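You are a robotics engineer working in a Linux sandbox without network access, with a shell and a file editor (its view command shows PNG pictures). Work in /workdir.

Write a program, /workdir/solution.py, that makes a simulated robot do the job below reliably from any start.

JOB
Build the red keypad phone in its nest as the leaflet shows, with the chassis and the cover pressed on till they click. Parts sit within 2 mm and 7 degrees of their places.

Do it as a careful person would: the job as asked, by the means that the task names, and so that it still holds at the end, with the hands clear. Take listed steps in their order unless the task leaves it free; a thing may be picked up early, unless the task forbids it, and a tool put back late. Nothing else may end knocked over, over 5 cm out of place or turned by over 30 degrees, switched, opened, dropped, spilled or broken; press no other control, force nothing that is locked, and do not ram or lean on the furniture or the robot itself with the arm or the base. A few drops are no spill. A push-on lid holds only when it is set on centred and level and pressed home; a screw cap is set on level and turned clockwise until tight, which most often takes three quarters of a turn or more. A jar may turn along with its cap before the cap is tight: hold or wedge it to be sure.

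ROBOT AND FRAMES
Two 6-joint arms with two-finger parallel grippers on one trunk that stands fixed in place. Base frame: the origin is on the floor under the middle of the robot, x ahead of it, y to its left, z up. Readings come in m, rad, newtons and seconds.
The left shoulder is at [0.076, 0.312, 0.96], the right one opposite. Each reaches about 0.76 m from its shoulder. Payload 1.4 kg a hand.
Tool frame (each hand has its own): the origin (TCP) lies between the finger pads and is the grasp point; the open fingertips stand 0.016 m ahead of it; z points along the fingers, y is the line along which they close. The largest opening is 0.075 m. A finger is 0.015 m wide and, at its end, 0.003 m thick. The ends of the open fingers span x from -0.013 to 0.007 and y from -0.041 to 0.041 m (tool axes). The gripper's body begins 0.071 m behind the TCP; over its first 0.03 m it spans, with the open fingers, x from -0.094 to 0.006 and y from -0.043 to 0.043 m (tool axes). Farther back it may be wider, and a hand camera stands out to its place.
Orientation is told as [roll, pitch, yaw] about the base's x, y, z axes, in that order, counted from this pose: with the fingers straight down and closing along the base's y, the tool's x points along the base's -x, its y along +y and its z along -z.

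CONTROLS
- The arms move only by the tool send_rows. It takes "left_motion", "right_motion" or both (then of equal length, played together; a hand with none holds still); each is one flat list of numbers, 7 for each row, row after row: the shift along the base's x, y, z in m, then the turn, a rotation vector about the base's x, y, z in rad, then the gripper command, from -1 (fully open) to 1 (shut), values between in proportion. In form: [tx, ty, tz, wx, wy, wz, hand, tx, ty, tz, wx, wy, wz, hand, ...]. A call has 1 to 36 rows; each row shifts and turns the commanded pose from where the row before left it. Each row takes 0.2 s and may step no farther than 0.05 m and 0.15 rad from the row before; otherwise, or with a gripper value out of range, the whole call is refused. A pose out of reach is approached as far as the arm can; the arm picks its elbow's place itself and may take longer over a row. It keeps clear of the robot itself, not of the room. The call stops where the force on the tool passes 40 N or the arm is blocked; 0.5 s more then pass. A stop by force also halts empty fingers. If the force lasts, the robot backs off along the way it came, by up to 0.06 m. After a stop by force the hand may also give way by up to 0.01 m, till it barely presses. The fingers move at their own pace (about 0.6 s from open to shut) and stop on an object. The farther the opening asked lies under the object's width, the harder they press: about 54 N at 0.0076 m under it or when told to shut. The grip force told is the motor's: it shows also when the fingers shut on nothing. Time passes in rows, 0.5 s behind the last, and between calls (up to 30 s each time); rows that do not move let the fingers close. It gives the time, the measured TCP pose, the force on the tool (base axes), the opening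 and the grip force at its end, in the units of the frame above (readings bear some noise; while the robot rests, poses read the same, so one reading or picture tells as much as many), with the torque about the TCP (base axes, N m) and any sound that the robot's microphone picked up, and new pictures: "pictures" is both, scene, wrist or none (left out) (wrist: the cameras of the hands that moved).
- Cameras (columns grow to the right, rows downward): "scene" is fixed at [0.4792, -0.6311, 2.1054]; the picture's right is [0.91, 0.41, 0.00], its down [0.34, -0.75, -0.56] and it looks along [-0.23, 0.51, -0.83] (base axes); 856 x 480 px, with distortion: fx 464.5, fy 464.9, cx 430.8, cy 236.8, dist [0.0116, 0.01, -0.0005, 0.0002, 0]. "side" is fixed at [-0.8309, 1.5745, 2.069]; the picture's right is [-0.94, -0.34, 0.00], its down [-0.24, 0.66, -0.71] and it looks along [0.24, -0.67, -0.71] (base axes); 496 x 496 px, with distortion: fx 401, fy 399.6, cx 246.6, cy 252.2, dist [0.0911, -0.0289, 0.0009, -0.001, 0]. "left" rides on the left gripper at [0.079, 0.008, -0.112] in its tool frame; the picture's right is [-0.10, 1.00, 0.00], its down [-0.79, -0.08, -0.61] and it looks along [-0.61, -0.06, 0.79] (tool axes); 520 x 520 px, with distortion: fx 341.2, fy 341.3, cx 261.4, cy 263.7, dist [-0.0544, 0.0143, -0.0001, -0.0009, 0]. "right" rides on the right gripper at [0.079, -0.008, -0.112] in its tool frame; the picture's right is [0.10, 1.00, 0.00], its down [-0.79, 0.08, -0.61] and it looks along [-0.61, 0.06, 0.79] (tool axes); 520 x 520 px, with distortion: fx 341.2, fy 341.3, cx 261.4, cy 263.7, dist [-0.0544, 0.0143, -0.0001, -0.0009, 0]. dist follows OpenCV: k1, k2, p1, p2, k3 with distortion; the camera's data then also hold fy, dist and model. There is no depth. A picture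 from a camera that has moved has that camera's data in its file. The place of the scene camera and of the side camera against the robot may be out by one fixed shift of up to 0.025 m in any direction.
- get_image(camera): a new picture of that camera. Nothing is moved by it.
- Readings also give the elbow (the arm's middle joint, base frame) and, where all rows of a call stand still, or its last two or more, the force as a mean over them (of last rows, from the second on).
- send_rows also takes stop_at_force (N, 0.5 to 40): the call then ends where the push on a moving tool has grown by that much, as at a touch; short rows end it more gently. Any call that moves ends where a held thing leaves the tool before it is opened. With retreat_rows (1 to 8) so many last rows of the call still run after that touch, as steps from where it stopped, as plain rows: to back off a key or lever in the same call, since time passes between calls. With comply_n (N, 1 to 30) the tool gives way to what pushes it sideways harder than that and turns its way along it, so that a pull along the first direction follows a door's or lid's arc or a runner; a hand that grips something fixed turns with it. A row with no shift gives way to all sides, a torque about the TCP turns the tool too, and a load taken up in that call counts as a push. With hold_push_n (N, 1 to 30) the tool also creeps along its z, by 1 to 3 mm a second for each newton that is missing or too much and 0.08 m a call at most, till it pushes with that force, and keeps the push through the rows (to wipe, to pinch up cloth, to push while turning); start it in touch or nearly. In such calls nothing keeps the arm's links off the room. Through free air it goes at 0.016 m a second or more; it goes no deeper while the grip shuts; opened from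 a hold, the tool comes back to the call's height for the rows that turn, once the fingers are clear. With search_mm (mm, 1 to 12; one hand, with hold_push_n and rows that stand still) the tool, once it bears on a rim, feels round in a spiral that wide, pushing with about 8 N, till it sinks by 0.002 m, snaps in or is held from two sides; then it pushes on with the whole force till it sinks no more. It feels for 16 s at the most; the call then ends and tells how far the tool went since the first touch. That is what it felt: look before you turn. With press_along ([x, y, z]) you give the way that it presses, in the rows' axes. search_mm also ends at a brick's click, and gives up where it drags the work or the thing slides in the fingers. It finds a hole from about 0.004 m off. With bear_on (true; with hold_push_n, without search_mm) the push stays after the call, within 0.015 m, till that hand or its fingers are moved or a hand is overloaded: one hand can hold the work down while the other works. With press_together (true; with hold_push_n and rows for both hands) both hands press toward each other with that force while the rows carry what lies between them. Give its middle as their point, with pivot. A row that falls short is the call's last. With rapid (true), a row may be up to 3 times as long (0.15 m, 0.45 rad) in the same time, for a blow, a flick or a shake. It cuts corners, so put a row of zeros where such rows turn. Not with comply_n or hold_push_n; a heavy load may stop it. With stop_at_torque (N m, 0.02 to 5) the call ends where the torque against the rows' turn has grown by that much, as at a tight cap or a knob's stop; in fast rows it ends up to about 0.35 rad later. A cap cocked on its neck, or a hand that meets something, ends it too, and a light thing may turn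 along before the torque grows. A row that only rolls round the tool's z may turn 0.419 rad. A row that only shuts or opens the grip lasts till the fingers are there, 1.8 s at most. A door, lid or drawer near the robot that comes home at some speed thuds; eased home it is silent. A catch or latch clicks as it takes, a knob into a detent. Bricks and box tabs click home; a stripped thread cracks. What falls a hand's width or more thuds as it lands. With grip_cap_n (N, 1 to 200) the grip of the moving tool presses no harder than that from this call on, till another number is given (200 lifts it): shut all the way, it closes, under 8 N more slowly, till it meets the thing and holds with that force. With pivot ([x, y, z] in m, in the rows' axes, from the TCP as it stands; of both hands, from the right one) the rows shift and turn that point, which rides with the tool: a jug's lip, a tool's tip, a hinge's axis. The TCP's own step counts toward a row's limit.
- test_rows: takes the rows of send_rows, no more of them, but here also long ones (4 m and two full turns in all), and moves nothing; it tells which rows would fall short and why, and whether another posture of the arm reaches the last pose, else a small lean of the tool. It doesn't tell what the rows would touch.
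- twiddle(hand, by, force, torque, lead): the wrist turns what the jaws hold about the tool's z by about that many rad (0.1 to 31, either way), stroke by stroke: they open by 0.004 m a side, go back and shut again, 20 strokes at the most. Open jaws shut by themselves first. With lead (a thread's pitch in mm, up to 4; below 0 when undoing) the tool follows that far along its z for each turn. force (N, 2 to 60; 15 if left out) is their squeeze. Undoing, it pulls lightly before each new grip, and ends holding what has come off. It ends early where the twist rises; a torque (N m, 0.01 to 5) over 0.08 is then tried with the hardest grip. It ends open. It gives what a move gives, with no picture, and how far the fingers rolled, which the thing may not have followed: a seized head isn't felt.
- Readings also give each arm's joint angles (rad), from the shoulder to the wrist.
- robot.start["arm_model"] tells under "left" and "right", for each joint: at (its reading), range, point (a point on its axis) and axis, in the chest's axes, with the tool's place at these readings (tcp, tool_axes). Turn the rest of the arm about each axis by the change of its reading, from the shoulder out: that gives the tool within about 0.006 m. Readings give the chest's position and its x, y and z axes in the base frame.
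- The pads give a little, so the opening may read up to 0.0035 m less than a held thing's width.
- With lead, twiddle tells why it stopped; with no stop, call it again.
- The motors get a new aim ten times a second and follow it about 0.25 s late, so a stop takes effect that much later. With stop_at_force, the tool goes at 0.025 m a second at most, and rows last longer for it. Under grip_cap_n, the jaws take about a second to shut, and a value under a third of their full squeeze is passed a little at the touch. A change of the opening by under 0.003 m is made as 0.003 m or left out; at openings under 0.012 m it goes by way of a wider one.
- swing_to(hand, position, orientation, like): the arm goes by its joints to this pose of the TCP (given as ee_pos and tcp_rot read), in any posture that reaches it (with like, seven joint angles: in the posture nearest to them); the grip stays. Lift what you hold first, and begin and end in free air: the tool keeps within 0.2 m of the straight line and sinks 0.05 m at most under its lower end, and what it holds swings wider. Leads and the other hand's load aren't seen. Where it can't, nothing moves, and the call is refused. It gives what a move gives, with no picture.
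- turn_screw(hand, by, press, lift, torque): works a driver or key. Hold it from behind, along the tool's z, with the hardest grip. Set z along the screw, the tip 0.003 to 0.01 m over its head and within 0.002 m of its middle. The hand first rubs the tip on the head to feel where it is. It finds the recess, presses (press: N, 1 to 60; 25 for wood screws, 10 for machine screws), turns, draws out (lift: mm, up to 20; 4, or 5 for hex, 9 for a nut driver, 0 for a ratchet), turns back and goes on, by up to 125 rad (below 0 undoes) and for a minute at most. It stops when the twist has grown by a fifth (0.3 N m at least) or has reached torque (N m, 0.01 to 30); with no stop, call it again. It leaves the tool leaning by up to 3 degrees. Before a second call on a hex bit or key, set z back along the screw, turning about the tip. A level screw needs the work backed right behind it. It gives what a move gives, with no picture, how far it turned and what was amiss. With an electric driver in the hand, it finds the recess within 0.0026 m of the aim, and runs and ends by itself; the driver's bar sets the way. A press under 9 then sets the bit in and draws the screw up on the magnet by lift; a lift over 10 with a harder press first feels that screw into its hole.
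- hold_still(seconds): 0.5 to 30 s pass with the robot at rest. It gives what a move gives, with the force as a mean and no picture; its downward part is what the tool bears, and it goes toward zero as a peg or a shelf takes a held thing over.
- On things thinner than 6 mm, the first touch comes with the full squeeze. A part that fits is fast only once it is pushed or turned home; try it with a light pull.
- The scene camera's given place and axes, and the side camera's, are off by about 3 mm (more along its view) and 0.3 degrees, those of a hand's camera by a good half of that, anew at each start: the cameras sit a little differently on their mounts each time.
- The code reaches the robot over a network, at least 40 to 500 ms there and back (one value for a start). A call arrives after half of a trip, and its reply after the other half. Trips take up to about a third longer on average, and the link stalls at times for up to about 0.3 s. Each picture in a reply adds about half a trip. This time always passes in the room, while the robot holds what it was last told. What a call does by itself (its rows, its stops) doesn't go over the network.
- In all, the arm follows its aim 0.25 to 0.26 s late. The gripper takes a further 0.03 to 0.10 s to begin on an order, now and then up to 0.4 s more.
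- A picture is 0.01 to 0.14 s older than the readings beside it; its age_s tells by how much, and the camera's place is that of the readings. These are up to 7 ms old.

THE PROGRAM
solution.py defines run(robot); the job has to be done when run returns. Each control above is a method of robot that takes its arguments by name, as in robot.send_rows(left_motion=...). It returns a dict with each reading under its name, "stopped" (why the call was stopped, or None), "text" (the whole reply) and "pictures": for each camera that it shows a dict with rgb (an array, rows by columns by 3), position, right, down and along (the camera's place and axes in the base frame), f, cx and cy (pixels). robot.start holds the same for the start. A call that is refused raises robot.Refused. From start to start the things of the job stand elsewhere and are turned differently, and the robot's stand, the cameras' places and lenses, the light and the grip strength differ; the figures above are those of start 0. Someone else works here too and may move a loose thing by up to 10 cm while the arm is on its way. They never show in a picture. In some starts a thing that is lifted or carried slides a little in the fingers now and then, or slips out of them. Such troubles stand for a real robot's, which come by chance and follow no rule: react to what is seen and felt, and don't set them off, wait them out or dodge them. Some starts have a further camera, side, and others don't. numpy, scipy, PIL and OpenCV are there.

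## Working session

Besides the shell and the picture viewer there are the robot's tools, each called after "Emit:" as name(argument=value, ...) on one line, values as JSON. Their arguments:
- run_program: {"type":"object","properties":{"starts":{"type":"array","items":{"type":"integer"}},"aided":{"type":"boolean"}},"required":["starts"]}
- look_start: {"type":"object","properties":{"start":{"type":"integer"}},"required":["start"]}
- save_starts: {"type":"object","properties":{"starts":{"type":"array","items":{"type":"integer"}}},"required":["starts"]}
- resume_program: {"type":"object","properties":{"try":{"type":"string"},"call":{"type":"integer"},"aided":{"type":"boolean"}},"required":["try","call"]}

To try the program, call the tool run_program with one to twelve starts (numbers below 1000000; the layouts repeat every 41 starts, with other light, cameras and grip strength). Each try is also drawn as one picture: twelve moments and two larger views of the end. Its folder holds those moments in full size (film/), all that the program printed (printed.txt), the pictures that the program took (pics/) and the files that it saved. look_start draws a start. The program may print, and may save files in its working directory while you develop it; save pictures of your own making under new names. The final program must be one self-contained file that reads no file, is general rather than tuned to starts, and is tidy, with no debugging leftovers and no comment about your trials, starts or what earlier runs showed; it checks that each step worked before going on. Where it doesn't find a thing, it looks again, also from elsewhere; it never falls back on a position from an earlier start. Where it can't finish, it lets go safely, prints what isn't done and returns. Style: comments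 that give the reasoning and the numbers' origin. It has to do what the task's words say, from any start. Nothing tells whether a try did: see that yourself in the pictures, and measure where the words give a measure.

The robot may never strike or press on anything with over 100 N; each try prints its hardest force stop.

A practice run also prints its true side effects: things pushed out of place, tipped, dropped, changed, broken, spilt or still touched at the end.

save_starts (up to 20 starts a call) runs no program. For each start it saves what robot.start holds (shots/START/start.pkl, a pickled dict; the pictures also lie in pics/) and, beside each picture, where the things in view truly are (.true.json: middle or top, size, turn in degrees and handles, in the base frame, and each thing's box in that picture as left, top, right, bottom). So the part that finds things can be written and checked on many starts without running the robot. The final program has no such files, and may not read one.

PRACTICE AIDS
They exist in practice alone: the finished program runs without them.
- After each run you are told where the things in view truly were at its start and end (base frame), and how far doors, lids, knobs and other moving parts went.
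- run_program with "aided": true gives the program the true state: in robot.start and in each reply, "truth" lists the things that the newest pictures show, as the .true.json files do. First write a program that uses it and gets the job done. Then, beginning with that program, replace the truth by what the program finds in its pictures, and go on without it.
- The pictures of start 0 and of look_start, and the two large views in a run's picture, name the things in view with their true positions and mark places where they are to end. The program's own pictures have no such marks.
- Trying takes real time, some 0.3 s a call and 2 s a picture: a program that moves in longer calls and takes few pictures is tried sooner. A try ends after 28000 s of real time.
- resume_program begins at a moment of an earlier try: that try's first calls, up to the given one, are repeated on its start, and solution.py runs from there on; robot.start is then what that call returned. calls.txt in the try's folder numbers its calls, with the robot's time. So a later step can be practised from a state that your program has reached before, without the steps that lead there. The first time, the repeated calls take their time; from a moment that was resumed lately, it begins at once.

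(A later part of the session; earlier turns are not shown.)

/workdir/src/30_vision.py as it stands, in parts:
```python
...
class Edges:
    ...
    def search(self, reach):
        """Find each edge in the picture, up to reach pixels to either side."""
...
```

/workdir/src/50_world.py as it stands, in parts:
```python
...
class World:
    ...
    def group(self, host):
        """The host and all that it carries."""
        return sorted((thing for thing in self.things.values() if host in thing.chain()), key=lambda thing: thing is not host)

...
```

```bash
cd /workdir && cat dev/hooks.py dev/run1.py build.sh final.sh && cat tools/lg.sh tools/trace.py && ls tools
```

```text
# ---- dev hooks
import pickle, os, time, json, traceback
np.set_printoptions(precision=1, suppress=True, linewidth=220, floatmode='fixed')
DEV = dict(calls=0, looks=0, clock=0.0)
def note(*a):
    if a[0] in ('spot',) and not CONFIG.get('spots'): return
    with open('log.txt', 'a') as fh:
        print(f"[{DEV['calls']}|{DEV['looks']}|{DEV['clock']:.0f}]", *[f'{x:.2f}' if isinstance(x, (float, np.floating)) else (f'({x[0]:.2g} {x[1]})' if isinstance(x, tuple) and len(x) == 2 else x) for x in a], file=fh)
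def truth(part):
    t = DEV.get('truth', {}).get(part.name)
    return '' if not t else f"T[{t['centre'][0]*1000:.0f} {t['centre'][1]*1000:.0f} {t['foot_top_z'][0]*1000-740:.0f} y{t['yaw']:.0f} t{t.get('tilt', 0)}]"
class Spy:
    def __init__(s, robot): s.r = robot; s.start = robot.start; s.Refused = robot.Refused
    def __getattr__(s, name):
        f = getattr(s.r, name)
        def call(**kw):
            s.n = vars(s).get('n', 0) + 1
            if s.n > CONFIG.get('most', 1200): raise RuntimeError('call budget')
            o = f(**kw); DEV['calls'] += 1; DEV['clock'] = o.get('clock') or DEV['clock']
            if o.get('truth') and o.get('pictures'): DEV['truth'] = {t['name']: t for t in o['truth']}
            extra = [l for l in o['text'].split('\n') if not l.startswith(('left_', 'right_', 'clock', 'chest', 'pictures', 'truth', 'taken')) and l.strip() != 'taken' and 'joints allow' not in l and 'stops so far' not in l and 'every row is in' not in l and 'would fall short' not in l and 'head pan' not in l]
            if extra: note('   reply:', ' / '.join(extra)[:300])
            with open('replies.pkl', 'ab') as fh: pickle.dump((DEV['calls'], name, kw, {k: v for k, v in o.items() if k != 'pictures'}), fh)
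            return o
        return call
def state_of(world):
    name = lambda t: t.name if t else None
    things = list(world.things.values()) + [t for a in world.arms.values() for t in (a.hand, a.camera)]
    return dict(things={t.name: {**{k: v for k, v in vars(t).items() if k not in ('shape', 'host')}, 'host': name(t.host)} for t in things},
                known=[t.name for t in world.known], world={k: v for k, v in vars(world).items() if k not in ('arms', 'things', 'known')},
                arms={s: {k: (name(v) if k == 'load' else v) for k, v in vars(a).items() if k not in ('robot', 'hand', 'camera')} for s, a in world.arms.items()})
def load_state(world, st):
    things = {t.name: t for t in list(world.things.values()) + [t for a in world.arms.values() for t in (a.hand, a.camera)]}
    for n, d in st['things'].items(): vars(things[n]).update({**d, 'host': things.get(d['host'])})
    world.known = [things[n] for n in st['known']]; vars(world).update(st['world'])
    for s, d in st['arms'].items(): vars(world.arms[s]).update({**d, 'load': things.get(d.get('load'))})
def record(world, arm, root, view, edges):
    DEV['looks'] += 1
    os.makedirs('looks', exist_ok=True)
    st = state_of(world)
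    for a in st['arms'].values(): a['reply'] = {k: v for k, v in a['reply'].items() if k != 'pictures'}
    e = None if edges is None else dict(u=view.pixels(edges.in_camera()), r=edges.misses(), w=edges.weight, t=edges.trust, owner=[edges.things[i].name for i in edges.owner])
    pic = dict(rgb=cv2.imencode('.png', view.rgb)[1], f=view.focal[0], fy=view.focal[1], cx=view.centre[0], cy=view.centre[1], dist=view.dist)
    pickle.dump(dict(state=st, side=arm.side, root=root.name, pic=pic, opening=view.opening, read=view.read, edges=e, truth=DEV.get('truth'), calls=DEV['calls']), open(f"looks/{DEV['looks']:03d}.pkl", 'wb'))
    if edges is None or edges.agreement()[0] < 0.5: note('   weak look', root.name, edges and edges.agreement())
def checkpoint(world, index):
    pickle.dump(dict(state=state_of(world), dev=DEV, index=index), open(f'check{index}.pkl', 'wb'))
    note('=== step', index, STEPS[index].part if index < len(STEPS) else 'end')
def begin(robot):
    spy = Spy(robot)
    if CONFIG.get('resume'):
        folder, index = CONFIG['resume']
        spy.start = pickle.load(open(f'/workdir/runs/{folder}/start.pkl', 'rb'))
        if CONFIG.get('look'):
            ck = pickle.load(open(f"/workdir/runs/{folder}/looks/{CONFIG['look']:03d}.pkl", 'rb')); DEV.update(calls=ck['calls'], looks=CONFIG['look'], truth=ck['truth'] or {})
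        else:
            ck = pickle.load(open(f'/workdir/runs/{folder}/check{index}.pkl', 'rb')); DEV.update(ck['dev'])
        job = Job(spy); load_state(job.world, ck['state'])
    else:
        job, index = Job(spy), None
    pickle.dump(spy.start, open('start.pkl', 'wb'))
    return job, index
def run(robot):
    job, index = begin(robot)
    try:
        if index is None:
            job.world.survey(); index = 0
        for i in range(index, CONFIG.get('until', len(STEPS))):
            checkpoint(job.world, i)
            job.assemble(STEPS[i])
        checkpoint(job.world, i + 1)
        job.withdraw()
        print('done', DEV['calls'], DEV['looks'])
    except Exception: print(''.join(traceback.format_exc().splitlines(True)[-5:]))
#!/bin/bash
# usage: build.sh "<python dict args>" [runner]
cd /workdir
{ cat src/[1-8]*.py; echo; echo "CONFIG = dict($1)"; cat dev/hooks.py; cat dev/${2:-run1}.py; } > solution.py
python -c "import ast;ast.parse(open('solution.py').read())"
#!/bin/bash
# builds the final solution.py: sources without the logging lines
cd /workdir
cat src/00_head.py src/[1-9]*.py | grep -v -E '^\s*(note|record)\(' > solution.py
python -c "import ast;ast.parse(open('solution.py').read())" && ! grep -n -E '\b(truth|CONFIG|record)\b|[^._]note\(' solution.py | grep -v 'def note'
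#!/bin/bash
# lg.sh RUN [from-step [to-step]]: compact log
f=$(ls -d /workdir/runs/$1*|head -1)/log.txt
sed -n "/=== step ${2:-0} /,/=== step ${3:-99} /p" $f | sed -E 's/ +/ /g; s/\[ /[/g; s/^\[([0-9]+)\|([0-9]+)\|[0-9]+\]/\1|\2/; s/-0\.0\b/0/g; s/([ [(])0\.0\b/\10/g; s/([ [(-])0\./\1./g' | cut -c1-${W:-170}
import sys; sys.path.insert(0,'/workdir/tools')
from lib import *
run=sys.argv[1]; names=sys.argv[2].split(','); a=int(sys.argv[3]) if len(sys.argv)>3 else 0; b=int(sys.argv[4]) if len(sys.argv)>4 else 9999
last={}
for n,name,kw,o in replies(run):
    for t in o.get('truth') or []:
        if t['name'] in names and a<=n<=b:
            s=f"{t['centre'][0]*1000:.0f} {t['centre'][1]*1000:.0f} {t['centre'][2]*1000-740:.0f} foot {t['foot_top_z'][0]*1000-740:.0f} top {t['foot_top_z'][1]*1000-740:.0f} y{t['yaw']:.0f} t{t.get('tilt',0)}"
            if last.get(t['name'])!=s: print(n,t['name'],s)
            last[t['name']]=s
a1.py
a2.py
a3.py
a4.py
a5.py
a6.py
a7.py
agree.py
b1.py
b2.py
b3.py
ba.pkl
ba.py
boot.py
c1.pkl
c1.py
c2.py
c3.py
c4.py
c5.py
c6.py
c7.py
c8.py
calls.py
crops.py
d1.py
d2.py
d3.py
d4.py
dev.py
e1.py
e2.py
ed.py
explib.py
fing.pkl
fing.py
j1.py
j2.py
j3.py
k1.py
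k2.pkl
k2.py
k3.py
k4.py
k5.py
k6.py
k7.py
kin.py
lg.sh
lib.py
looks.py
m1.py
m2.py
m3.py
nests.pkl
nests.py
plot.py
pv.py
q.py
r1.py
r2.py
r3.py
r4.py
r5.py
refine.py
rest.py
rise.py
s1.py
s2.py
s3.py
s4.py
s5.py
t1.py
t2.py
t3.py
tc.py
th.py
top.py
trace.py
u1.py
u2.py
u3.pkl
u3.py
v1.py
verdict.py
w1.py
w2.py
w3.py
w4.py
x1.py
x2.py
zoom.py
```

```bash
cd /workdir && for s in 129 133 134 135 142; do echo "##### $s"; awk '/=== step 6/,/=== step 7/' runs/048_start$s/log.txt | grep -v '^ *look\|push ' | cut -c1-210 | head -48; done
```

```text
##### 129
[311|87|589] === step 6 chassis
[312|87|598]    reply: head pan, tilt: [-0.129, 1.171]
[313|87|598] grip right 180 0 direct
[314|87|601]    reply: head pan, tilt: [-0.129, 1.171]
[314|88|601] pick  [-10.2  16.3  27.3] (0.82 297) 0.96
[315|88|604]    reply: head pan, tilt: [-0.129, 1.171]
[315|89|604] pick  [ 2.1  1.8 10.4] (0.8 313) 0.98
[316|89|606]    reply: head pan, tilt: [-0.129, 1.171]
[317|89|606]    reply: head pan, tilt: [-0.129, 1.171]
[318|89|607]    reply: head pan, tilt: [-0.129, 1.171]
[319|89|608]    reply: head pan, tilt: [-0.129, 1.171]
[320|89|609]    reply: head pan, tilt: [-0.129, 1.171]
[321|89|611]    reply: head pan, tilt: [-0.129, 1.171]
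[322|89|612]    reply: head pan, tilt: [-0.129, 1.171]
[322|90|612] pick  [-0.3 -0.4  0.6] (0.7 272) 0.97
[323|90|614]    reply: head pan, tilt: [-0.129, 1.171]
[323|91|614] held  [-0.1 -0.1 -0.5  0.1  0.2 -0.3] slant 0 (0.74 277) opening -0.50 20.80 T[282 -398 0 y-156 t4]
[324|91|619]    reply: head pan, tilt: [-0.129, 1.171]
[324|92|619] over  [-2.0  1.7 20.1  0.2  0.3  0.0] slid [-0.0 -0.0 -0.0 -0.1 -0.0 -0.0] (0.72 248) T[386 -87 34 y-90 t1]
[325|92|623]    reply: head pan, tilt: [-0.129, 1.171]
[326|92|624]    reply: head pan, tilt: [-0.129, 1.171]
[327|92|625]    reply: head pan, tilt: [-0.129, 1.171]
[328|92|626]    reply: head pan, tilt: [-0.129, 1.171]
[328|93|626] hover [ 0.1 -0.1  5.6  0.3 -0.2  0.2] slid [-0.0  0.0 -0.0 -0.0 -0.1 -0.0] (0.72 248) T[384 -90 18 y-89 t1]
[329|93|628]    reply: head pan, tilt: [-0.129, 1.171]
[330|93|629]    reply: head pan, tilt: [-0.129, 1.171]
[331|93|630]    reply: head pan, tilt: [-0.129, 1.171]
[332|93|630]    reply: head pan, tilt: [-0.129, 1.171]
[333|93|631]    reply: head pan, tilt: [-0.129, 1.171]
[334|93|632]    reply: head pan, tilt: [-0.129, 1.171]
[334|94|632] down  [-0.1 -0.5  1.0  0.0 -0.2  0.3] slid [ 0.1 -0.0 -0.0 -0.1 -0.6  0.1] (0.72 242) T[384 -89 13 y-89 t1]
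[335|94|634]    reply: head pan, tilt: [-0.129, 1.171]
[336|94|635]    reply: head pan, tilt: [-0.129, 1.171]
[337|94|637]    reply: head pan, tilt: [-0.129, 1.171]
[338|94|639]    reply: head pan, tilt: [-0.129, 1.171]
[339|95|641]    reply: head pan, tilt: [-0.129, 1.171]
[339|96|641] rest  [ 0.1 -0.1  1.1 -1.1 -0.4  1.0] lift 1.63 [8.1 6.5 6.4 6.4 6.6] 0.96 T[384 -89 12 y-89 t2]
[340|96|646]    reply: head pan, tilt: [-0.129, 1.171]
[341|96|652]    reply: head pan, tilt: [-0.129, 1.171]
[342|97|656]    reply: head pan, tilt: [-0.129, 1.171]
[343|97|657]    reply: head pan, tilt: [-0.129, 1.171]
[344|97|658]    reply: head pan, tilt: [-0.129, 1.171]
[345|97|659]    reply: head pan, tilt: [-0.129, 1.171]
[345|97|659] touch [ 0.3 -0.4 -1.9]
[346|97|660]    reply: head pan, tilt: [-0.129, 1.171]
[347|97|662]    reply: head pan, tilt: [-0.129, 1.171]
[348|97|664]    reply: head pan, tilt: [-0.129, 1.171]
[349|97|665]    reply: head pan, tilt: [-0.129, 1.171]
##### 133
[333|81|590] === step 6 chassis
[334|81|590] grip left 0 5 direct
[335|82|600] pick  [ 0.7 -2.7 33.4] (0.91 374) 0.89
[336|83|602] pick  [0.6 0.6 9.3] (0.86 369) 0.92
[349|84|620] pick  [0.5 0.2 0.5] (0.85 373) 0.92
[350|85|623] held  [ 0.5 -0.0 -0.4 -0.3  0.0  0.3] slant 0 (0.84 357) opening -0.40 22.90 T[349 34 0 y41 t0]
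[351|86|630] over  [ 0.2  0.1 21.8  1.0  0.4  0.6] slid [ 0.0 -0.0  0.0  0.4 -0.1  0.1] (0.83 316) T[484 60 34 y-89 t1]
[366|87|646] hover [-1.0  1.1  5.9  0.2 -0.1  0.4] slid [-0.0 -0.0  0.0  0.3 -0.1  0.1] (0.82 322) T[485 61 19 y-90 t1]
[378|88|659] down  [-0.7  0.8  1.7  0.2 -0.2  0.1] slid [ 0.0 -0.0  0.0  0.3 -0.2  0.1] (0.83 314) T[485 61 15 y-90 t0]
[381|89|664] hover [ 1.9 -1.1  5.0 -0.1  0.2 -0.1] slid [ 0.0 -0.0 -0.0  0.4 -0.2  0.1] (0.81 306) T[483 59 18 y-90 t1]
[384|90|668] hover [-0.3  0.5  5.9 -0.2  0.3 -0.1] slid [-0.0 -0.0  0.0  0.3 -0.2  0.0] (0.83 325) T[485 61 19 y-90 t1]
[403|91|687] down  [-1.1  0.7  1.6  0.1 -0.2  0.1] slid [ 0.0 -0.0  0.0  0.3 -0.4  0.0] (0.82 300) T[485 61 15 y-90 t0]
[419|92|704] hover [-0.1 -0.6  4.5 -0.1 -0.0 -0.0] slid [ 0.0 -0.0  0.0  0.4 -0.5  0.0] (0.83 316) T[484 60 18 y-90 t1]
[435|93|721] down  [ 0.5  1.2  1.6  0.1 -0.3 -0.1] slid [ 0.0 -0.0  0.0  0.2 -0.6 -0.0] (0.84 325) T[485 60 15 y-90 t0]
[445|94|732] hover [-0.7 -0.8  4.8 -0.2  0.1  0.1] slid [ 0.0 -0.0  0.0  0.4 -0.6  0.0] (0.82 309) T[483 61 18 y-90 t1]
[461|95|748] down  [ 0.6  1.0  1.7 -0.1 -0.1 -0.1] slid [ 0.0 -0.0  0.0  0.2 -0.7 -0.0] (0.83 313) T[485 60 15 y-90 t1]
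[468|96|757] hover [ 0.2 -0.7  5.9 -0.3 -0.0 -0.1] slid [ 0.1 -0.0 -0.0  0.3 -0.8 -0.0] (0.83 309) T[484 60 19 y-90 t1]
[482|97|771] down  [ 0.9  1.0  1.4  0.1 -0.4 -0.2] slid [ 0.1 -0.1  0.0  0.1 -1.0 -0.1] (0.85 332) T[485 60 15 y-90 t0]
[493|98|783] hover [-0.2  0.2  5.9  0.1 -0.0 -0.0] slid [ 0.1 -0.0  0.0  0.2 -1.0 -0.1] (0.84 329) T[484 61 19 y-90 t1]
[507|99|797] down  [ 0.2  0.1  1.7 -0.2  0.1  0.0] slid [ 0.1 -0.0  0.0  0.1 -1.1 -0.1] (0.83 315) T[484 60 15 y-90 t1]
[512|101|808] rest  [-0.6 -0.5  0.8 -0.6 -1.0  0.4] lift 1.75 [7.0 6.7 6.6 6.7 6.8] 0.96 T[484 61 12 y-89 t2]
[523|102|829] touch [0.1 0.5 1.7]
[532|102|843]    reply: stopped in row 3 (left hand): the arm was blocked (hand on something outside); the commanded pose is now the measured one
[538|103|851] touch [-0.9 -0.5 -1.2]
[542|103|858]    reply: heard: snap
[544|103|862] pressed {'snap'} T[483 61 13 y-90 t0]
[544|103|862] === step 7 vibration motor
##### 134
[233|63|387] === step 6 chassis
[235|63|396] grip right 180 0 direct
[236|64|401] pick  [-2.5  1.6 23.6] (0.7 255) 0.98
[237|65|404] pick  [ 0.9 -0.4  9.0] (0.7 265) 0.98
[244|66|412] pick  [ 0.3  0.1 -0.5] (0.66 247) 0.98
[245|67|414] held  [-0.4 -0.1  0.7 -0.7  0.1  0.2] slant 0 (0.66 240) opening -0.50 22.10 T[243 -308 3 y-89 t0]
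[246|68|420] over  [11.5 10.2 18.4 -0.5 -1.5  0.6] slid [ 2.7  0.0 -0.1  0.1 -0.8  0.7] (0.47 135) T[394 3 26 y-90 t1]
[261|69|437] hover [-0.0  0.6  6.7  0.2 -0.8 -0.2] slid [ 2.6  0.0 -0.1  0.2 -1.8  0.7] (0.45 141) T[385 14 15 y-91 t1]
[278|70|452] down  [ 0.7 -1.5  5.1  0.2 -2.1 -0.5] slid [ 2.8 -0.2 -0.1  0.9 -3.7  0.0] (0.49 145) T[383 14 12 y-90 t2]
[286|71|460] hover [-0.7 -1.0  4.5  0.1 -1.9  0.6] slid [ 3.0  0.0 -0.1  1.1 -5.8  0.5] (0.5 148) T[383 15 12 y-90 t2]
[300|72|473] down  [-0.8 -0.8  3.9 -0.1 -1.9  0.1] slid [ 3.1 -0.0 -0.2  0.9 -8.0  0.5] (0.47 142) T[383 15 11 y-90 t3]
[310|73|482] hover [-0.0 -0.6  3.9 -0.5 -1.9  0.0] slid [  3.1  -0.0  -0.2   0.7 -10.1   0.4] (0.51 152) T[384 14 12 y-90 t2]
[324|74|495]    weak look nest (0.49 270)
[324|74|495] down  [ 0.2 -0.0  3.4  0.6  0.6 -0.8] slid [ 3.4 -0.0 -0.2  1.1 -9.8 -0.4] (0.33 118) T[384 14 11 y-90 t3]
[342|75|510] hover [ 1.4  1.3  6.2 -0.0 -1.6  0.6] slid [  3.1  -0.0  -0.2   0.8 -11.1   0.5] (0.5 154) T[386 13 15 y-90 t2]
[368|76|532]    weak look nest (0.49 272)
[368|76|532] down  [-1.5 -0.7  3.3 -0.3  0.7 -0.7] slid [  3.4  -0.0  -0.2   1.0 -10.9  -0.2] (0.34 122) T[384 16 11 y-90 t3]
[381|77|544] hover [-1.3 -1.4  5.2  0.3 -1.6  0.6] slid [  3.1   0.0  -0.2   1.4 -12.5   0.3] (0.45 130) T[383 15 13 y-89 t3]
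[389|78|552] hover [ 0.9  0.0  7.1 -0.2 -0.1  0.1] slid [  3.2  -0.0  -0.2   1.3 -12.6   0.4] (0.47 137) T[384 13 16 y-90 t2]
[419|79|576] down  [-0.8  1.0  3.3 -0.1 -0.8 -0.2] slid [  3.1  -0.0  -0.2   1.1 -13.6   0.2] (0.43 133) T[385 14 11 y-90 t3]
[437|80|593] hover [-0.9 -1.4  3.9 -0.8 -0.3  0.0] slid [  3.2  -0.1  -0.3   0.4 -14.1   0.1] (0.48 142) T[383 14 13 y-90 t2]
[439|81|596] hover [ 0.7 -0.9  3.9  0.1 -1.0 -0.0] slid [  3.2  -0.1  -0.2   0.6 -14.8   0.2] (0.52 158) T[383 13 13 y-90 t2]
[466|82|618] down  [-0.3  1.8  2.7  0.5 -0.6 -0.6] slid [  3.6   0.1  -0.3   1.0 -15.6  -0.4] (0.43 137) T[386 14 11 y-90 t3]
[471|84|629] rest  [-2.2  1.8  2.1 -0.5 -2.1 -0.5] lift 4.12 [6.6 6.7 4.9 6.5 6.7] 0.94 T[386 15 11 y-90 t3]
[495|86|663] ramp [-1  0] left [-0.4 -0.5  0.1] T[386 15 11 y-90 t3]
[496|86|664]   at  [-0.0 -0.0  0.0] [ 9.4 -0.8  0.3] [-0.1 -0.5 -0.5]
[497|86|665]   at  [-0.1 -0.1  0.1] [7.4 1.1 2.4] [-4.4  1.0  0.9]
[498|86|666]   at  [-0.0 -0.2  0.1] [6.3 0.4 2.3] [-3.1  2.3  0.6]
[499|86|666]   at  [ 0.0 -0.2  0.2] [ 4.0 -0.6  2.0] [-1.1  0.9 -0.2]
[500|86|667]   at  [ 0.1 -0.1  0.1] [ 3.5 -0.4  0.6] [-2.5  1.5  0.6]
[501|86|668]   at  [ 0.3 -0.1  0.2] [ 1.8 -0.7 -0.4] [-1.1  0.7  0.1]
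[502|86|669]   at  [-0.3  0.0 -0.0] [-0.7  1.1  0.9] [-3.8  3.3  1.4]
[508|88|685] rest  [-2.6  1.8  1.9 -0.2 -1.8 -0.7] lift 3.55 [6.1 5.8 4.4 5.6 5.3] 0.93 T[386 15 11 y-90 t3]
[518|90|709] ramp [-1  0] left [ 0.3 -0.3 -0.2] T[386 15 11 y-90 t3]
[519|90|710]   at  [-0.0  0.0 -0.2] [10.5 -0.5 -0.3] [-2.5  1.0  1.0]
[520|90|711]   at  [ 0.0 -0.0 -0.1] [ 9.2 -0.4 -0.4] [-1.6  0.9  0.1]
[521|90|712]   at  [ 0.0 -0.1  0.2] [ 7.4 -1.5  0.2] [-0.9  0.7 -0.4]
[522|90|712]   at  [-0.0 -0.2  0.4] [ 5.7 -0.8  0.3] [-2.1  1.6  0.8]
[523|90|713]   at  [ 0.0  0.1 -0.1] [ 4.0 -2.1 -0.6] [-2.4  0.1  0.5]
[524|90|714]   at  [-0.0 -0.1 -0.0] [ 2.5 -0.5  0.4] [-1.8  0.9 -0.5]
[525|90|715]   at  [ 0.1 -0.0 -0.0] [ 1.4 -1.2 -0.3] [-1.3  0.4 -0.4]
[526|90|716]   at  [ 0.0 -0.1 -0.0] [-0.3  1.2 -0.2] [-1.2  0.4  0.4]
[532|92|733] rest  [-2.4  1.9  2.3  0.3 -2.3 -0.5] lift 4.45 [5.1 5.7 4.3 5.3 5.2] 0.93 T[386 15 11 y-90 t3]
[534|92|741] grip left 0 0 direct
[535|93|745] pick  [-5.3 -3.3 25.0] (0.83 281) 0.96
[536|94|750] pick  [ 2.3 -0.3  7.9] (0.77 289) 0.94
[547|95|765] pick  [ 1.3  0.7 -0.8] (0.77 297) 0.92
[548|96|769] held  [ 1.6 -0.1  0.4  0.2 -0.4 -0.2] slant 0 (0.75 293) opening -0.50 23.30 T[387 15 12 y-90 t3]
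##### 135
[198|61|398] === step 6 chassis
[212|61|408] grip right 0 0 staged
[213|62|417] pick  [ 1.3 -0.4 25.6] (0.81 331) 0.98
[214|63|420] pick  [0.4 0.7 8.1] (0.82 367) 0.98
[222|64|429] pick  [ 0.6 -0.3 -0.8] (0.81 378) 0.98
[223|65|432] held  [ 0.6  0.1  0.8 -0.1 -0.2 -0.2] slant 0 (0.8 353) opening -0.40 24.80 T[226 -278 3 y-42 t0]
[225|66|440] stage [ 0.1 -1.0  0.5 -0.3 -0.1  0.5] T[256 14 19 y0 t1]
[231|66|453] grip left 0 5 direct
[232|67|460] pick  [ 0.5  1.6 28.2] (0.83 355) 0.94
[233|68|463] pick  [-0.7 -1.5 10.3] (0.8 352) 0.95
[234|68|464]    reply: left hand out of reach, approached as far as the arm can: row 2 (row 2: the arm would meet the robot's body; short by 0.003 m and 0.0 rad)
[235|68|465]    reply: left hand out of reach, approached as far as the arm can: row 1 (row 1: the arm would meet the robot's body; short by 0.006 m and 0.017 rad)
[236|68|466]    reply: left hand out of reach, approached as far as the arm can: row 1 (row 1: the arm would meet the robot's body; short by 0.006 m and 0.017 rad)
[237|68|467]    reply: left hand out of reach, approached as far as the arm can: row 1 (row 1: the arm would meet the robot's body; short by 0.005 m and 0.017 rad)
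[238|68|468]    reply: left hand out of reach, approached as far as the arm can: row 1 (row 1: the arm would meet the robot's body; short by 0.006 m and 0.017 rad)
[239|68|469]    reply: left hand out of reach, approached as far as the arm can: row 1 (row 1: the arm would meet the robot's body; short by 0.007 m and 0.017 rad)
[240|68|470]    reply: left hand out of reach, approached as far as the arm can: row 1 (row 1: the arm would meet the robot's body; short by 0.006 m and 0.017 rad)
[241|68|471]    reply: left hand out of reach, approached as far as the arm can: row 1 (row 1: the arm would meet the robot's body; short by 0.007 m and 0.017 rad)
[242|68|472]    reply: left hand out of reach, approached as far as the arm can: row 1 (row 1: the arm would meet the robot's body; short by 0.006 m and 0.017 rad)
[243|68|473]    reply: left hand out of reach, approached as far as the arm can: row 1 (row 1: the arm would meet the robot's body; short by 0.007 m and 0.017 rad)
[244|68|474]    reply: left hand out of reach, approached as far as the arm can: row 1 (row 1: the arm would meet the robot's body; short by 0.006 m and 0.017 rad)
[245|68|475]    reply: left hand out of reach, approached as far as the arm can: row 1 (row 1: the arm would meet the robot's body; short by 0.007 m and 0.017 rad)
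[246|68|477]    reply: left hand out of reach, approached as far as the arm can: row 1 (row 1: the arm would meet the robot's body; short by 0.003 m and 0.0 rad)
[275|69|514] pick  [ 0.4 -0.3  5.6] (0.79 347) 0.95
[305|70|553] pick  [-0.2  0.3  4.9] (0.81 364) 0.93
[335|71|594] pick  [ 0.3 -0.4  7.0] (0.79 347) 0.94
[335|71|594] TROUBLE the fingers get no hold on the chassis T[250 19 0 y0 t0]
[337|71|596] grip left 0 0 direct
[338|72|599] pick  [ 0.0 -2.3 36.1] (0.79 314) 0.92
[339|73|602] pick  [0.0 1.7 8.4] (0.82 383) 0.96
[347|74|613] pick  [-0.6 -0.2 -0.7] (0.76 378) 0.96
[348|75|616] held  [ 0.4 -0.1  0.1  0.1 -0.3  0.0] slant 0 (0.81 378) opening -0.40 24.00 T[250 20 0 y0 t0]
[349|76|622] over  [ 1.7 -1.2 21.0  0.2  0.7 -0.1] slid [-0.1 -0.0 -0.0 -0.1  0.3  0.0] (0.79 311) T[383 -41 34 y-90 t1]
[358|77|633] hover [-2.3  1.5  5.5 -0.2 -0.2  0.1] slid [-0.1 -0.0  0.0 -0.2  0.2 -0.0] (0.79 318) T[386 -37 19 y-90 t1]
[371|78|647] hover [-0.0 -1.2  5.0 -0.1  0.0 -0.2] slid [-0.1  0.0  0.0 -0.1  0.2  0.0] (0.81 315) T[383 -39 18 y-90 t1]
[379|79|657] down  [ 0.3 -0.5  0.7 -0.2  0.2 -0.1] slid [-0.1 -0.0  0.0 -0.1  0.3  0.0] (0.81 321) T[384 -40 13 y-90 t1]
[384|81|670] rest  [-0.1 -0.3  0.8 -0.8  1.1 -0.2] lift 1.87 [8.5 6.9 7.0 7.0 7.1] 0.96 T[384 -39 12 y-90 t2]
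[390|82|688] touch [-0.4 -1.9 -1.8]
[399|82|702]    reply: stopped in row 3 (left hand): the arm was blocked (hand on something outside); the commanded pose is now the measured one
[406|83|712] touch [-0.6  1.4 -2.4]
[420|84|738] touch [ 0.6  0.5 -3.8]
[428|84|752]    reply: stopped in row 3 (left hand): the arm was blocked (hand on something outside); the commanded pose is now the measured one
[430|84|755] pressed set() T[384 -39 12 y-90 t2]
[431|85|757]    weak look nest (0.41 232)
[431|85|757] pick  [-4.1 -0.1 10.3] (0.29 112) 0.94
##### 142
[264|72|525] === step 6 chassis
[267|72|536] grip right 0 0 staged
[268|73|540] pick  [ 0.6 -1.5 32.1] (0.76 308) 0.94
[269|74|543] pick  [0.7 1.1 7.4] (0.85 353) 0.95
[277|75|552] pick  [-0.7  0.8 -0.5] (0.77 333) 0.95
[278|76|554] held  [-1.5  0.1  0.5  0.1  0.3 -0.1] slant 0 (0.77 320) opening -0.50 20.80 T[448 -395 0 y-8 t0]
[279|77|562]    weak look nest None
[280|77|564] stage [ 0.1 -0.1 -0.3 -0.1 -0.1  0.1] T[308 56 20 y150 t1]
[285|77|570] grip right 180 0 direct
[286|78|578] pick  [-0.9 -3.2 28.1] (0.71 285) 0.92
[287|79|581] pick  [-1.6  2.8 10.5] (0.69 281) 0.92
[299|80|596] pick  [ 0.0  0.2 -0.6] (0.72 285) 0.94
[300|81|598] held  [-0.1  0.1  0.8  0.6  0.1 -0.1] slant 0 (0.72 276) opening -0.50 21.60 T[308 55 0 y150 t0]
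[301|82|605] over  [-5.4  0.3 21.4 -0.0  0.8 -0.0] slid [-0.0  0.1 -0.1 -0.3 -0.2 -0.1] (0.73 248) T[435 -33 33 y-90 t1]
[316|83|624] hover [-0.1  0.8  4.3 -0.2  0.2 -0.1] slid [-0.1 -0.0 -0.0 -0.5  0.2 -0.1] (0.74 254) T[435 -40 15 y-90 t2]
[334|84|642] down  [-0.1  0.5  2.7  0.3 -0.6  0.0] slid [ 0.1 -0.0 -0.0 -0.8 -0.2  0.0] (0.75 255) T[435 -40 14 y-90 t1]
[342|85|652] hover [-0.1 -1.1  6.2  0.4  0.1  0.1] slid [-0.0  0.0 -0.1 -0.4  0.0 -0.0] (0.72 247) T[433 -39 18 y-90 t1]
[361|86|671] down  [-1.2  0.2  2.9 -0.2  0.5  0.1] slid [-0.1 -0.0 -0.0 -0.6  0.3  0.0] (0.76 259) T[434 -38 15 y-90 t1]
[366|87|678] hover [ 0.1 -0.9  4.1 -0.0  0.0 -0.0] slid [-0.2 -0.0 -0.1 -0.5  0.6 -0.0] (0.73 245) T[433 -39 15 y-90 t1]
[374|88|687] down  [ 0.4 -0.3  1.4 -0.1 -0.5  0.0] slid [-0.0 -0.0 -0.0 -0.6  0.2  0.0] (0.75 255) T[434 -39 13 y-90 t2]
[379|90|698] rest  [-0.3 -0.2  1.3 -1.3 -0.3  0.1] lift 1.86 [7.1 6.6 6.6 6.7 6.7] 0.95 T[434 -39 12 y-90 t2]
[385|91|719] touch [-0.2  0.4 -1.0]
[394|91|733]    reply: stopped in row 3 (right hand): the arm was blocked (hand on something outside); the commanded pose is now the measured one
[399|92|742] touch [-0.4 -0.2 -2.2]
[404|92|750]    reply: heard: snap
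[406|92|754] pressed {'snap'} T[434 -40 13 y-90 t0]
[406|92|754] === step 7 vibration motor
```

```bash
cd /workdir && cat > tools/ch.py <<'E'
import re,glob,sys,numpy as np
def vec(s): return np.array([float(v) for v in re.findall(r'-?\d+\.\d+',s)])
for f in sorted(glob.glob('/workdir/runs/04[0-9]_*/log.txt')+glob.glob('/workdir/runs/05[0-9]_*/log.txt')):
    t=open(f).read()
    if '=== step 6' not in t or '=== step 5' not in t: continue
    b=t.split('=== step 5')[1].split('=== step 6')[0]; c=t.split('=== step 6')[1].split('=== step 7')[0]
    r=[l for l in b.split('\n') if '] rest' in l]
    if not r: continue
    bo=vec(r[-1].split('rest')[1])[:6]
    print(f.split('/')[-2],'board',bo[[0,1,5]])
    for l in c.split('\n'):
        m=re.search(r'\] (down|rest) +(\[.*?\])',l)
        if m:
            v=vec(m.group(2)); print('     ',m.group(1),v,'rel',np.round((v-bo)[[0,1,5]],1),re.search(r'T\[.*\]',l).group(0) if 'T[' in l else '')
        if 'pressed' in l: print('     ',l.split(']',1)[1], 'touches',c.count('] touch'))
E
python tools/ch.py
```

```text
040_start102 board [ 0.4 -0.1 -0. ]
      down [-1.4  0.6  1.6  0.3 -0.2 -0.1] rel [-1.8  0.7 -0.1] T[385 -88 13 y-90 t1]
      rest [-1.3  0.5  1.7 -0.7 -0.7 -0.1] rel [-1.7  0.6 -0.1] T[385 -88 13 y-90 t1]
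      rest [-1.3 -0.   1.4 -0.8 -0.3 -0.6] rel [-1.7  0.1 -0.6] T[384 -88 13 y-90 t1]
       pressed [-1.3  0.3 -1.1 -0.0 -0.0 -0.6] T[384 -90 12 y-90 t0] touches 1
040_start107 board [ 0.2  0.3 -0.2]
      down [-0.9 -0.2  2.4  0.3  0.5 -0. ] rel [-1.1 -0.5  0.2] T[433 -39 15 y-90 t1]
      rest [-1.2 -0.7  0.3 -0.   0.4  0.8] rel [-1.4 -1.   1. ] T[433 -40 13 y-91 t0]
       pressed [-1.4  0.4 -0.7 -0.0  0.0 -0.2] T[434 -40 12 y-90 t0] touches 1
040_start112 board [-0.3 -0.4 -0.1]
      down [ 1.3 -0.6  3.   0.3  0.1 -0.1] rel [ 1.6 -0.2  0. ] T[433 59 15 y-90 t1]
      rest [-0.3 -0.1  0.5 -0.4 -0.1  0. ] rel [0.  0.3 0.1] T[434 60 13 y-90 t0]
       pressed [-0.5  0.2 -0.6 -0.0 -0.0 -0.2] T[434 61 12 y-90 t0] touches 1
040_start117 board [-0.6 -0.3 -0.2]
      down [ 0.3  3.1  4.4  0.6 -0.   0.1] rel [0.9 3.4 0.3] T[387 10 16 y-90 t1]
      down [ 0.4  0.7  1.5  0.3 -0.1 -0.3] rel [ 1.   1.  -0.1] T[385 10 14 y-90 t1]
      rest [-0.3  0.5  2.  -0.7  0.6 -0.4] rel [ 0.3  0.8 -0.2] T[385 10 12 y-91 t2]
      rest [ 0.5  0.1  1.6 -1.   0.7 -0.1] rel [1.1 0.4 0.1] T[384 9 12 y-90 t2]
      rest [ 0.4  0.1  1.6 -1.6  0.8 -0.2] rel [1.  0.4 0. ] T[384 9 12 y-90 t2]
      down [ 2.1  2.5  3.4  0.4 -0.3  0. ] rel [2.7 2.8 0.2] T[387 8 15 y-90 t1]
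      down [-0.   0.2  2.9  0.1 -0.2 -0.2] rel [0.6 0.5 0. ] T[384 10 15 y-90 t0]
      rest [ 0.2 -1.   1.6 -2.2 -0.5  0.4] rel [ 0.8 -0.7  0.6] T[383 10 13 y-90 t0]
      rest [ 0.3 -1.   1.  -1.3 -0.2  0.2] rel [ 0.9 -0.7  0.4] T[383 10 13 y-90 t0]
       pressed [-0.3 -0.4 -0.6 -0.0 -0.0  0.1] T[384 10 12 y-90 t0] touches 1
040_start121 board [ 0.7  0.5 -0.3]
      down [ 0.4  1.   2.   0.1 -0.1 -0.1] rel [-0.3  0.5  0.2] T[485 61 15 y-90 t1]
      rest [-0.2  1.1 -0.7 -0.2  0.1 -0.4] rel [-0.9  0.6 -0.1] T[485 61 13 y-90 t0]
       pressed [-0.1  0.9 -0.7  0.0 -0.0 -0.4] T[484 60 12 y-90 t0] touches 1
040_start82 board [-0.6 -0.1 -0.2]
      down [ 1.   1.5  3.2  0.1 -0.2 -0.1] rel [1.6 1.6 0.1] T[486 61 16 y-91 t1]
      rest [ 0.4 -0.3  0.9 -1.   0.4 -1. ] rel [ 1.  -0.2 -0.8] T[484 60 12 y-91 t2]
       pressed [ 0.7 -0.3 -0.6 -0.0  0.0 -0.2] T[484 60 12 y-90 t0] touches 2
040_start83 board [-0.2  0.7 -0.4]
      down [-0.7  0.6  0.4 -0.   0.2 -0. ] rel [-0.5 -0.1  0.4] T[435 111 13 y-90 t1]
      rest [-0.9  0.5  0.6 -0.7 -0.2  0.2] rel [-0.7 -0.2  0.6] T[435 111 13 y-90 t0]
       pressed [-0.8  0.3 -0.6  0.0 -0.0 -0.0] T[434 111 12 y-90 t0] touches 1
040_start84 board [ 0.2 -0.2  0.5]
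      down [-2.3 -0.   4.4 -0.   0.3  0. ] rel [-2.5  0.2 -0.5] T[384 13 16 y-90 t1]
      rest [ 0.  -0.3  0.8 -0.9  0.2  0.3] rel [-0.2 -0.1 -0.2] T[384 10 13 y-90 t0]
       pressed [ 0.5  0.3 -0.3 -0.0  0.0  0.0] T[384 10 12 y-90 t0] touches 1
040_start89 board [-0.2  0.5 -0.2]
      down [ 1.   1.5  2.9  0.4 -0.4 -0.1] rel [1.2 1.  0.1] T[436 10 16 y-90 t1]
      rest [-0.2  0.   0.  -0.2 -0.2  0.1] rel [ 0.  -0.5  0.3] T[434 11 13 y-90 t0]
       pressed [ 0.5  0.3 -0.7 -0.0 -0.0  0.0] T[434 10 12 y-89 t0] touches 1
040_start90 board [0.5 0.1 0.1]
      down [-1.   2.9  3.1  0.6 -0.  -0. ] rel [-1.5  2.8 -0.1] T[387 -89 15 y-90 t1]
      down [-0.1  0.7  1.2  0.  -0.1  0. ] rel [-0.6  0.6 -0.1] T[385 -89 12 y-90 t1]
      rest [-0.4  0.3  0.5 -0.6  0.1  0.2] rel [-0.9  0.2  0.1] T[384 -90 13 y-90 t0]
       pressed [-0.4  0.4 -0.7  0.0  0.0  0.1] T[384 -90 12 y-90 t0] touches 1
040_start95 board [-0.5  0.7  0.2]
      down [ 0.8 -1.2  2.3  0.1  0.2 -0.2] rel [ 1.3 -1.9 -0.4] T[433 -41 14 y-90 t1]
      rest [-1.9  2.6  0.5  1.1  0.2  0.2] rel [-1.4  1.9  0. ] T[435 -39 15 y-90 t1]
      rest [-2.4  3.2 -0.   1.   0.3  0.1] rel [-1.9  2.5 -0.1] T[435 -39 15 y-90 t1]
      rest [-2.3  3.  -0.2  0.8  0.  -0.1] rel [-1.8  2.3 -0.3] T[435 -39 15 y-90 t1]
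      down [ 0.7  0.1  2.6  0.1 -0.2 -0.2] rel [ 1.2 -0.6 -0.4] T[434 -42 16 y-90 t1]
      rest [ 0.9  0.5  3.1 -1.7  1.4 -0.4] rel [ 1.4 -0.2 -0.6] T[426 -41 15 y-86 t3]
      rest [-0.9  1.8 -0.3 -0.7 -0.3  0.1] rel [-0.4  1.1 -0.1] T[394 -43 1 y-65 t12]
      down [-1.6 -1.8  2.6  0.3 -0.7  0.5] rel [-1.1 -2.5  0.3] T[432 -38 13 y-90 t2]
      down [ 0.3  1.   1.9  0.1  0.4 -0.1] rel [ 0.8  0.3 -0.3] T[435 -40 14 y-90 t1]
      rest [ 0.3  1.2  1.4 -0.7 -0.2 -0. ] rel [ 0.8  0.5 -0.2] T[435 -40 12 y-90 t2]
041_start126 board [ 0.8  0.4 -0.3]
041_start127 board [ 0.4  0.6 -0.3]
      down [-0.1  0.7  0.2 -0.1 -0.3  0. ] rel [-0.5  0.1  0.3] T[385 10 13 y-90 t1]
      rest [-0.4  0.7  0.5 -0.3 -0.3  0.3] rel [-0.8  0.1  0.6] T[385 10 13 y-90 t0]
       pressed {'snap'} T[385 10 13 y-90 t0] touches 1
041_start128 board [-0.3 -0.5 -0.2]
      down [-0.5 -0.1 -0.  -0.1 -0.1 -0.4] rel [-0.2  0.4 -0.2] T[384 10 13 y-90 t0]
      rest [-0.5 -0.1  0.1 -0.4  0.1 -0.2] rel [-0.2  0.4  0. ] T[384 10 13 y-90 t0]
       pressed {'snap'} T[384 10 13 y-90 t0] touches 1
048_start129 board [ 0.8 -0.7  0.2]
      down [-0.1 -0.5  1.   0.  -0.2  0.3] rel [-0.9  0.2  0.1] T[384 -89 13 y-89 t1]
      rest [ 0.1 -0.1  1.1 -1.1 -0.4  1. ] rel [-0.7  0.6  0.8] T[384 -89 12 y-89 t2]
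       pressed set() T[385 -90 12 y-89 t2] touches 4
      rest [ 0.8 -0.7  0.4  0.6 -0.3  0.8] rel [0.  0.  0.6] T[383 -91 14 y-89 t0]
      down [-0.4  0.4  3.2  0.3 -1.8 -0.2] rel [-1.2  1.1 -0.4] T[384 -88 12 y-90 t2]
      down [ 0.7 -0.1  1.2 -0.1  0.3 -0. ] rel [-0.1  0.6 -0.2] T[384 -89 13 y-90 t1]
      down [-0.8  1.8  4.1  0.7 -0.2 -0.2] rel [-1.6  2.5 -0.4] T[386 -88 15 y-90 t1]
      down [-1.   1.5  4.1  0.4  0.   0.2] rel [-1.8  2.2  0. ] T[385 -87 15 y-90 t1]
      down [-1.1  1.4  3.2  0.   0.4  0. ] rel [-1.9  2.1 -0.2] T[385 -87 15 y-90 t1]
      down [-0.1  1.4  4.1  0.6  0.  -0.3] rel [-0.9  2.1 -0.5] T[385 -88 15 y-90 t1]
      rest [-0.9  1.6  3.1 -2.3 -1.  -0.1] rel [-1.7  2.3 -0.3] T[386 -88 13 y-90 t3]
      rest [ 2.   1.5  2.7 -0.8  0.4  0.6] rel [1.2 2.2 0.4] T[386 -91 14 y-89 t2]
      rest [ 0.4 -0.7  0.9 -0.3  0.6  0.5] rel [-0.4  0.   0.3] T[384 -90 13 y-90 t0]
       pressed {'snap'} T[384 -90 13 y-90 t0] touches 4
048_start132 board [-0.4 -0.7  0.1]
      down [0.3 0.  1.9 0.  0.6 0.2] rel [0.7 0.7 0.1] T[434 -39 15 y-90 t0]
      down [-1.8  0.4  0.9  0.  -0.5  0.3] rel [-1.4  1.1  0.2] T[435 -37 13 y-90 t1]
      down [ 0.8 -0.3  0.6 -0.1  0.2  0. ] rel [ 1.2  0.4 -0.1] T[434 -40 13 y-90 t1]
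      rest [ 0.8 -0.3  0.5 -0.5  0.8  0. ] rel [ 1.2  0.4 -0.1] T[434 -40 13 y-90 t0]
       pressed {'snap'} T[434 -40 13 y-90 t0] touches 1
048_start133 board [-0.3 -0.5  0.3]
      down [-0.7  0.8  1.7  0.2 -0.2  0.1] rel [-0.4  1.3 -0.2] T[485 61 15 y-90 t0]
      down [-1.1  0.7  1.6  0.1 -0.2  0.1] rel [-0.8  1.2 -0.2] T[485 61 15 y-90 t0]
      down [ 0.5  1.2  1.6  0.1 -0.3 -0.1] rel [ 0.8  1.7 -0.4] T[485 60 15 y-90 t0]
      down [ 0.6  1.   1.7 -0.1 -0.1 -0.1] rel [ 0.9  1.5 -0.4] T[485 60 15 y-90 t1]
      down [ 0.9  1.   1.4  0.1 -0.4 -0.2] rel [ 1.2  1.5 -0.5] T[485 60 15 y-90 t0]
      down [ 0.2  0.1  1.7 -0.2  0.1  0. ] rel [ 0.5  0.6 -0.3] T[484 60 15 y-90 t1]
      rest [-0.6 -0.5  0.8 -0.6 -1.   0.4] rel [-0.3  0.   0.1] T[484 61 12 y-89 t2]
       pressed {'snap'} T[483 61 13 y-90 t0] touches 2
048_start134 board [-0.1  0.4 -0.1]
      down [ 0.7 -1.5  5.1  0.2 -2.1 -0.5] rel [ 0.8 -1.9 -0.4] T[383 14 12 y-90 t2]
      down [-0.8 -0.8  3.9 -0.1 -1.9  0.1] rel [-0.7 -1.2  0.2] T[383 15 11 y-90 t3]
      down [ 0.2 -0.   3.4  0.6  0.6 -0.8] rel [ 0.3 -0.4 -0.7] T[384 14 11 y-90 t3]
      down [-1.5 -0.7  3.3 -0.3  0.7 -0.7] rel [-1.4 -1.1 -0.6] T[384 16 11 y-90 t3]
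      down [-0.8  1.   3.3 -0.1 -0.8 -0.2] rel [-0.7  0.6 -0.1] T[385 14 11 y-90 t3]
      down [-0.3  1.8  2.7  0.5 -0.6 -0.6] rel [-0.2  1.4 -0.5] T[386 14 11 y-90 t3]
      rest [-2.2  1.8  2.1 -0.5 -2.1 -0.5] rel [-2.1  1.4 -0.4] T[386 15 11 y-90 t3]
      rest [-2.6  1.8  1.9 -0.2 -1.8 -0.7] rel [-2.5  1.4 -0.6] T[386 15 11 y-90 t3]
      rest [-2.4  1.9  2.3  0.3 -2.3 -0.5] rel [-2.3  1.5 -0.4] T[386 15 11 y-90 t3]
      down [ 0.   0.2  2.1  0.1 -0.6 -0. ] rel [ 0.1 -0.2  0.1] T[385 11 15 y-90 t1]
      down [ 1.2 -0.2  1.1 -0.4  0.3  0. ] rel [ 1.3 -0.6  0.1] T[384 10 13 y-90 t1]
      rest [ 1.4 -0.6  1.3  0.5  0.5  0.2] rel [ 1.5 -1.   0.3] T[384 9 12 y-90 t2]
       pressed set() T[384 10 12 y-90 t2] touches 4
      rest [-0.1  0.4  0.4  0.4 -0.  -0.7] rel [ 0.   0.  -0.6] T[384 11 14 y-91 t0]
      down [-0.3  0.6  1.5 -0.1 -0.5  0.2] rel [-0.2  0.2  0.3] T[385 12 15 y-90 t0]
      down [ 0.1  0.1  1.6 -0.  -0.6 -0.2] rel [ 0.2 -0.3 -0.1] T[384 11 15 y-90 t0]
      rest [ 0.7 -0.9  0.4 -1.1 -0.2 -0. ] rel [ 0.8 -1.3  0.1] T[383 10 13 y-90 t0]
       pressed {'snap'} T[383 10 13 y-90 t0] touches 4
048_start135 board [ 0.3 -0.1 -0.1]
      down [ 0.3 -0.5  0.7 -0.2  0.2 -0.1] rel [ 0.  -0.4  0. ] T[384 -40 13 y-90 t1]
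      rest [-0.1 -0.3  0.8 -0.8  1.1 -0.2] rel [-0.4 -0.2 -0.1] T[384 -39 12 y-90 t2]
       pressed set() T[384 -39 12 y-90 t2] touches 3
048_start137 board [ 0.2  0.3 -0.1]
      down [-0.8 -0.1  0.1 -0.3 -0.2  0.2] rel [-1.  -0.4  0.3] T[384 11 12 y-90 t1]
      rest [-0.2 -0.2  0.6 -0.8  0.4  0.4] rel [-0.4 -0.5  0.5] T[384 11 13 y-90 t0]
       pressed {'snap'} T[384 11 13 y-90 t0] touches 1
048_start138 board [ 0.6 -0.3 -0.4]
      down [ 0.2  0.2 -0.  -0.1  0.1 -0. ] rel [-0.4  0.5  0.4] T[384 10 13 y-90 t1]
      rest [ 0.1  0.3  0.4 -0.3 -0.1  0. ] rel [-0.5  0.6  0.4] T[384 9 13 y-90 t0]
       pressed {'snap'} T[384 9 13 y-90 t0] touches 1
048_start141 board [ 0.4  0.1 -0.2]
      down [ 0.5 -0.4  0.9  0.3 -0.1  0.3] rel [ 0.1 -0.5  0.5] T[384 11 12 y-90 t1]
      rest [ 0.6 -0.6  0.5 -0.6  0.6  0.3] rel [ 0.2 -0.7  0.5] T[384 11 13 y-90 t0]
       pressed {'snap'} T[384 11 13 y-90 t0] touches 1
048_start142 board [ 0.  -0.6  0.5]
      down [-0.1  0.5  2.7  0.3 -0.6  0. ] rel [-0.1  1.1 -0.5] T[435 -40 14 y-90 t1]
      down [-1.2  0.2  2.9 -0.2  0.5  0.1] rel [-1.2  0.8 -0.4] T[434 -38 15 y-90 t1]
      down [ 0.4 -0.3  1.4 -0.1 -0.5  0. ] rel [ 0.4  0.3 -0.5] T[434 -39 13 y-90 t2]
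      rest [-0.3 -0.2  1.3 -1.3 -0.3  0.1] rel [-0.3  0.4 -0.4] T[434 -39 12 y-90 t2]
       pressed {'snap'} T[434 -40 13 y-90 t0] touches 2
048_start144 board [ 0.7  0.1 -0.1]
      down [-0.6  0.3  0.8  0.1 -1.2  0. ] rel [-1.3  0.2  0.1] T[434 61 13 y-90 t0]
      rest [-0.2  0.3 -0.2  0.4 -0.5 -0.1] rel [-0.9  0.2  0. ] T[434 61 13 y-90 t0]
       pressed {'snap'} T[433 61 13 y-89 t0] touches 1
048_start145 board [ 0.5 -0.7  0.1]
```

```bash
cd /workdir && cat tools/lib.py tools/looks.py && python tools/looks.py 048_start134 67 68 -c 420 -s 2
```

```text
import pickle,sys,glob,json,time; sys.path.insert(0,'/workdir/tools')
for f in sorted(glob.glob('/workdir/src/[1-8]*.py')): exec(compile(open(f).read(),f,'exec'))
np.set_printoptions(precision=2,suppress=True,linewidth=200)
def note(*a): pass
def record(*a): pass
def truths(s):
    T={}
    for f in glob.glob(f'/workdir/shots/{s%41}/pics/*.true.json'):
        for t in json.load(open(f))['things']: T[t['name']]=t
    return T
def draw(v,e,sc=2,crop=None):
    im=cv2.resize(v.rgb[...,::-1],None,fx=sc,fy=sc,interpolation=cv2.INTER_CUBIC)
    if e is not None:
        u=v.pixels(e.in_camera()); r=e.misses()
        for a,b,w,t in zip(u,r,e.weight,e.trust):
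            c=(0,255,0) if abs(b)<1 and w>.25*t else ((255,0,255) if w>.25*t else (255,255,0))
            cv2.circle(im,tuple((((a+.5)*sc-.5)*8).astype(int)),4+sc*2,c,-1,cv2.LINE_AA,3)
    if crop: im=im[crop[1]*sc:crop[3]*sc,crop[0]*sc:crop[2]*sc]
    return np.ascontiguousarray(im[::-1,::-1])
def sheet(name,ims,n):
    ims=list(ims)
    while len(ims)%n: ims.append(ims[0]*0)
    cv2.imwrite('/workdir/view/'+name,np.vstack([np.hstack(ims[i:i+n]) for i in range(0,len(ims),n)]))
def replies(run):
    out=[]
    with open(glob.glob(f'/workdir/runs/{run}*')[0]+'/replies.pkl','rb') as f:
        while True:
            try: out.append(pickle.load(f))
            except EOFError: return out
class Fake:
    def __init__(s,st): s.start=st
def fresh(run): return World(Fake(pickle.load(open(glob.glob(f'/workdir/runs/{run}*')[0]+'/start.pkl','rb'))))
_h={}; exec(open('/workdir/dev/hooks.py').read().replace('np.set_printoptions','#'),{**globals()},_h); load_state=_h['load_state']
def look_at(run,n,W=None):
    W=W or fresh(run); L=pickle.load(open(glob.glob(f'/workdir/runs/{run}*')[0]+f'/looks/{n:03d}.pkl','rb')); load_state(W,L['state'])
    arm=W.arms[L['side']]; pic=dict(L['pic']); pic['rgb']=cv2.imdecode(pic['rgb'],1)
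    v=View(pic,arm.camera,L['opening']); v.cast=arm.cast; v.read=L['read']
    return W,arm,v,L
def truth(part): return ''
import lib; from lib import *
# usage: looks.py run n1 n2 ... [-c halfsize] [-s scale] [-r] raw
a=sys.argv[1:]; run=glob.glob(f'/workdir/runs/{a[0]}*')[0]; half=130; sc=2; raw='-r' in a; cols=3
if '-c' in a: i=a.index('-c'); half=int(a[i+1]); del a[i:i+2]
if '-s' in a: i=a.index('-s'); sc=int(a[i+1]); del a[i:i+2]
if '-n' in a: i=a.index('-n'); cols=int(a[i+1]); del a[i:i+2]
ims=[]
for n in [x for x in a[1:] if x!='-r']:
    L=pickle.load(open(f'{run}/looks/{int(n):03d}.pkl','rb')); rgb=cv2.imdecode(L['pic']['rgb'],1)
    im=cv2.resize(rgb[...,::-1],None,fx=sc,fy=sc,interpolation=cv2.INTER_CUBIC).copy(); e=L['edges']
    if e and not raw:
        for p,b,w,t in zip(e['u'],e['r'],e['w'],e['t']):
            c=(0,255,0) if abs(b)<1 and w>.25*t else ((255,0,255) if w>.25*t else (255,255,0))
            cv2.circle(im,tuple((((p+.5)*sc-.5)*8).astype(int)),4+sc*2,c,-1,cv2.LINE_AA,3)
    if half<260:
        cx,cy=260,max(half,235); im=im[(cy-half)*sc:(cy+half)*sc,(cx-half)*sc:(cx+half)*sc]
    im=np.ascontiguousarray(im[::-1,::-1]); cv2.putText(im,n,(5,20),0,.7,(0,255,255),2); ims.append(im)
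sheet('p.png',ims,min(cols,len(ims)))
```

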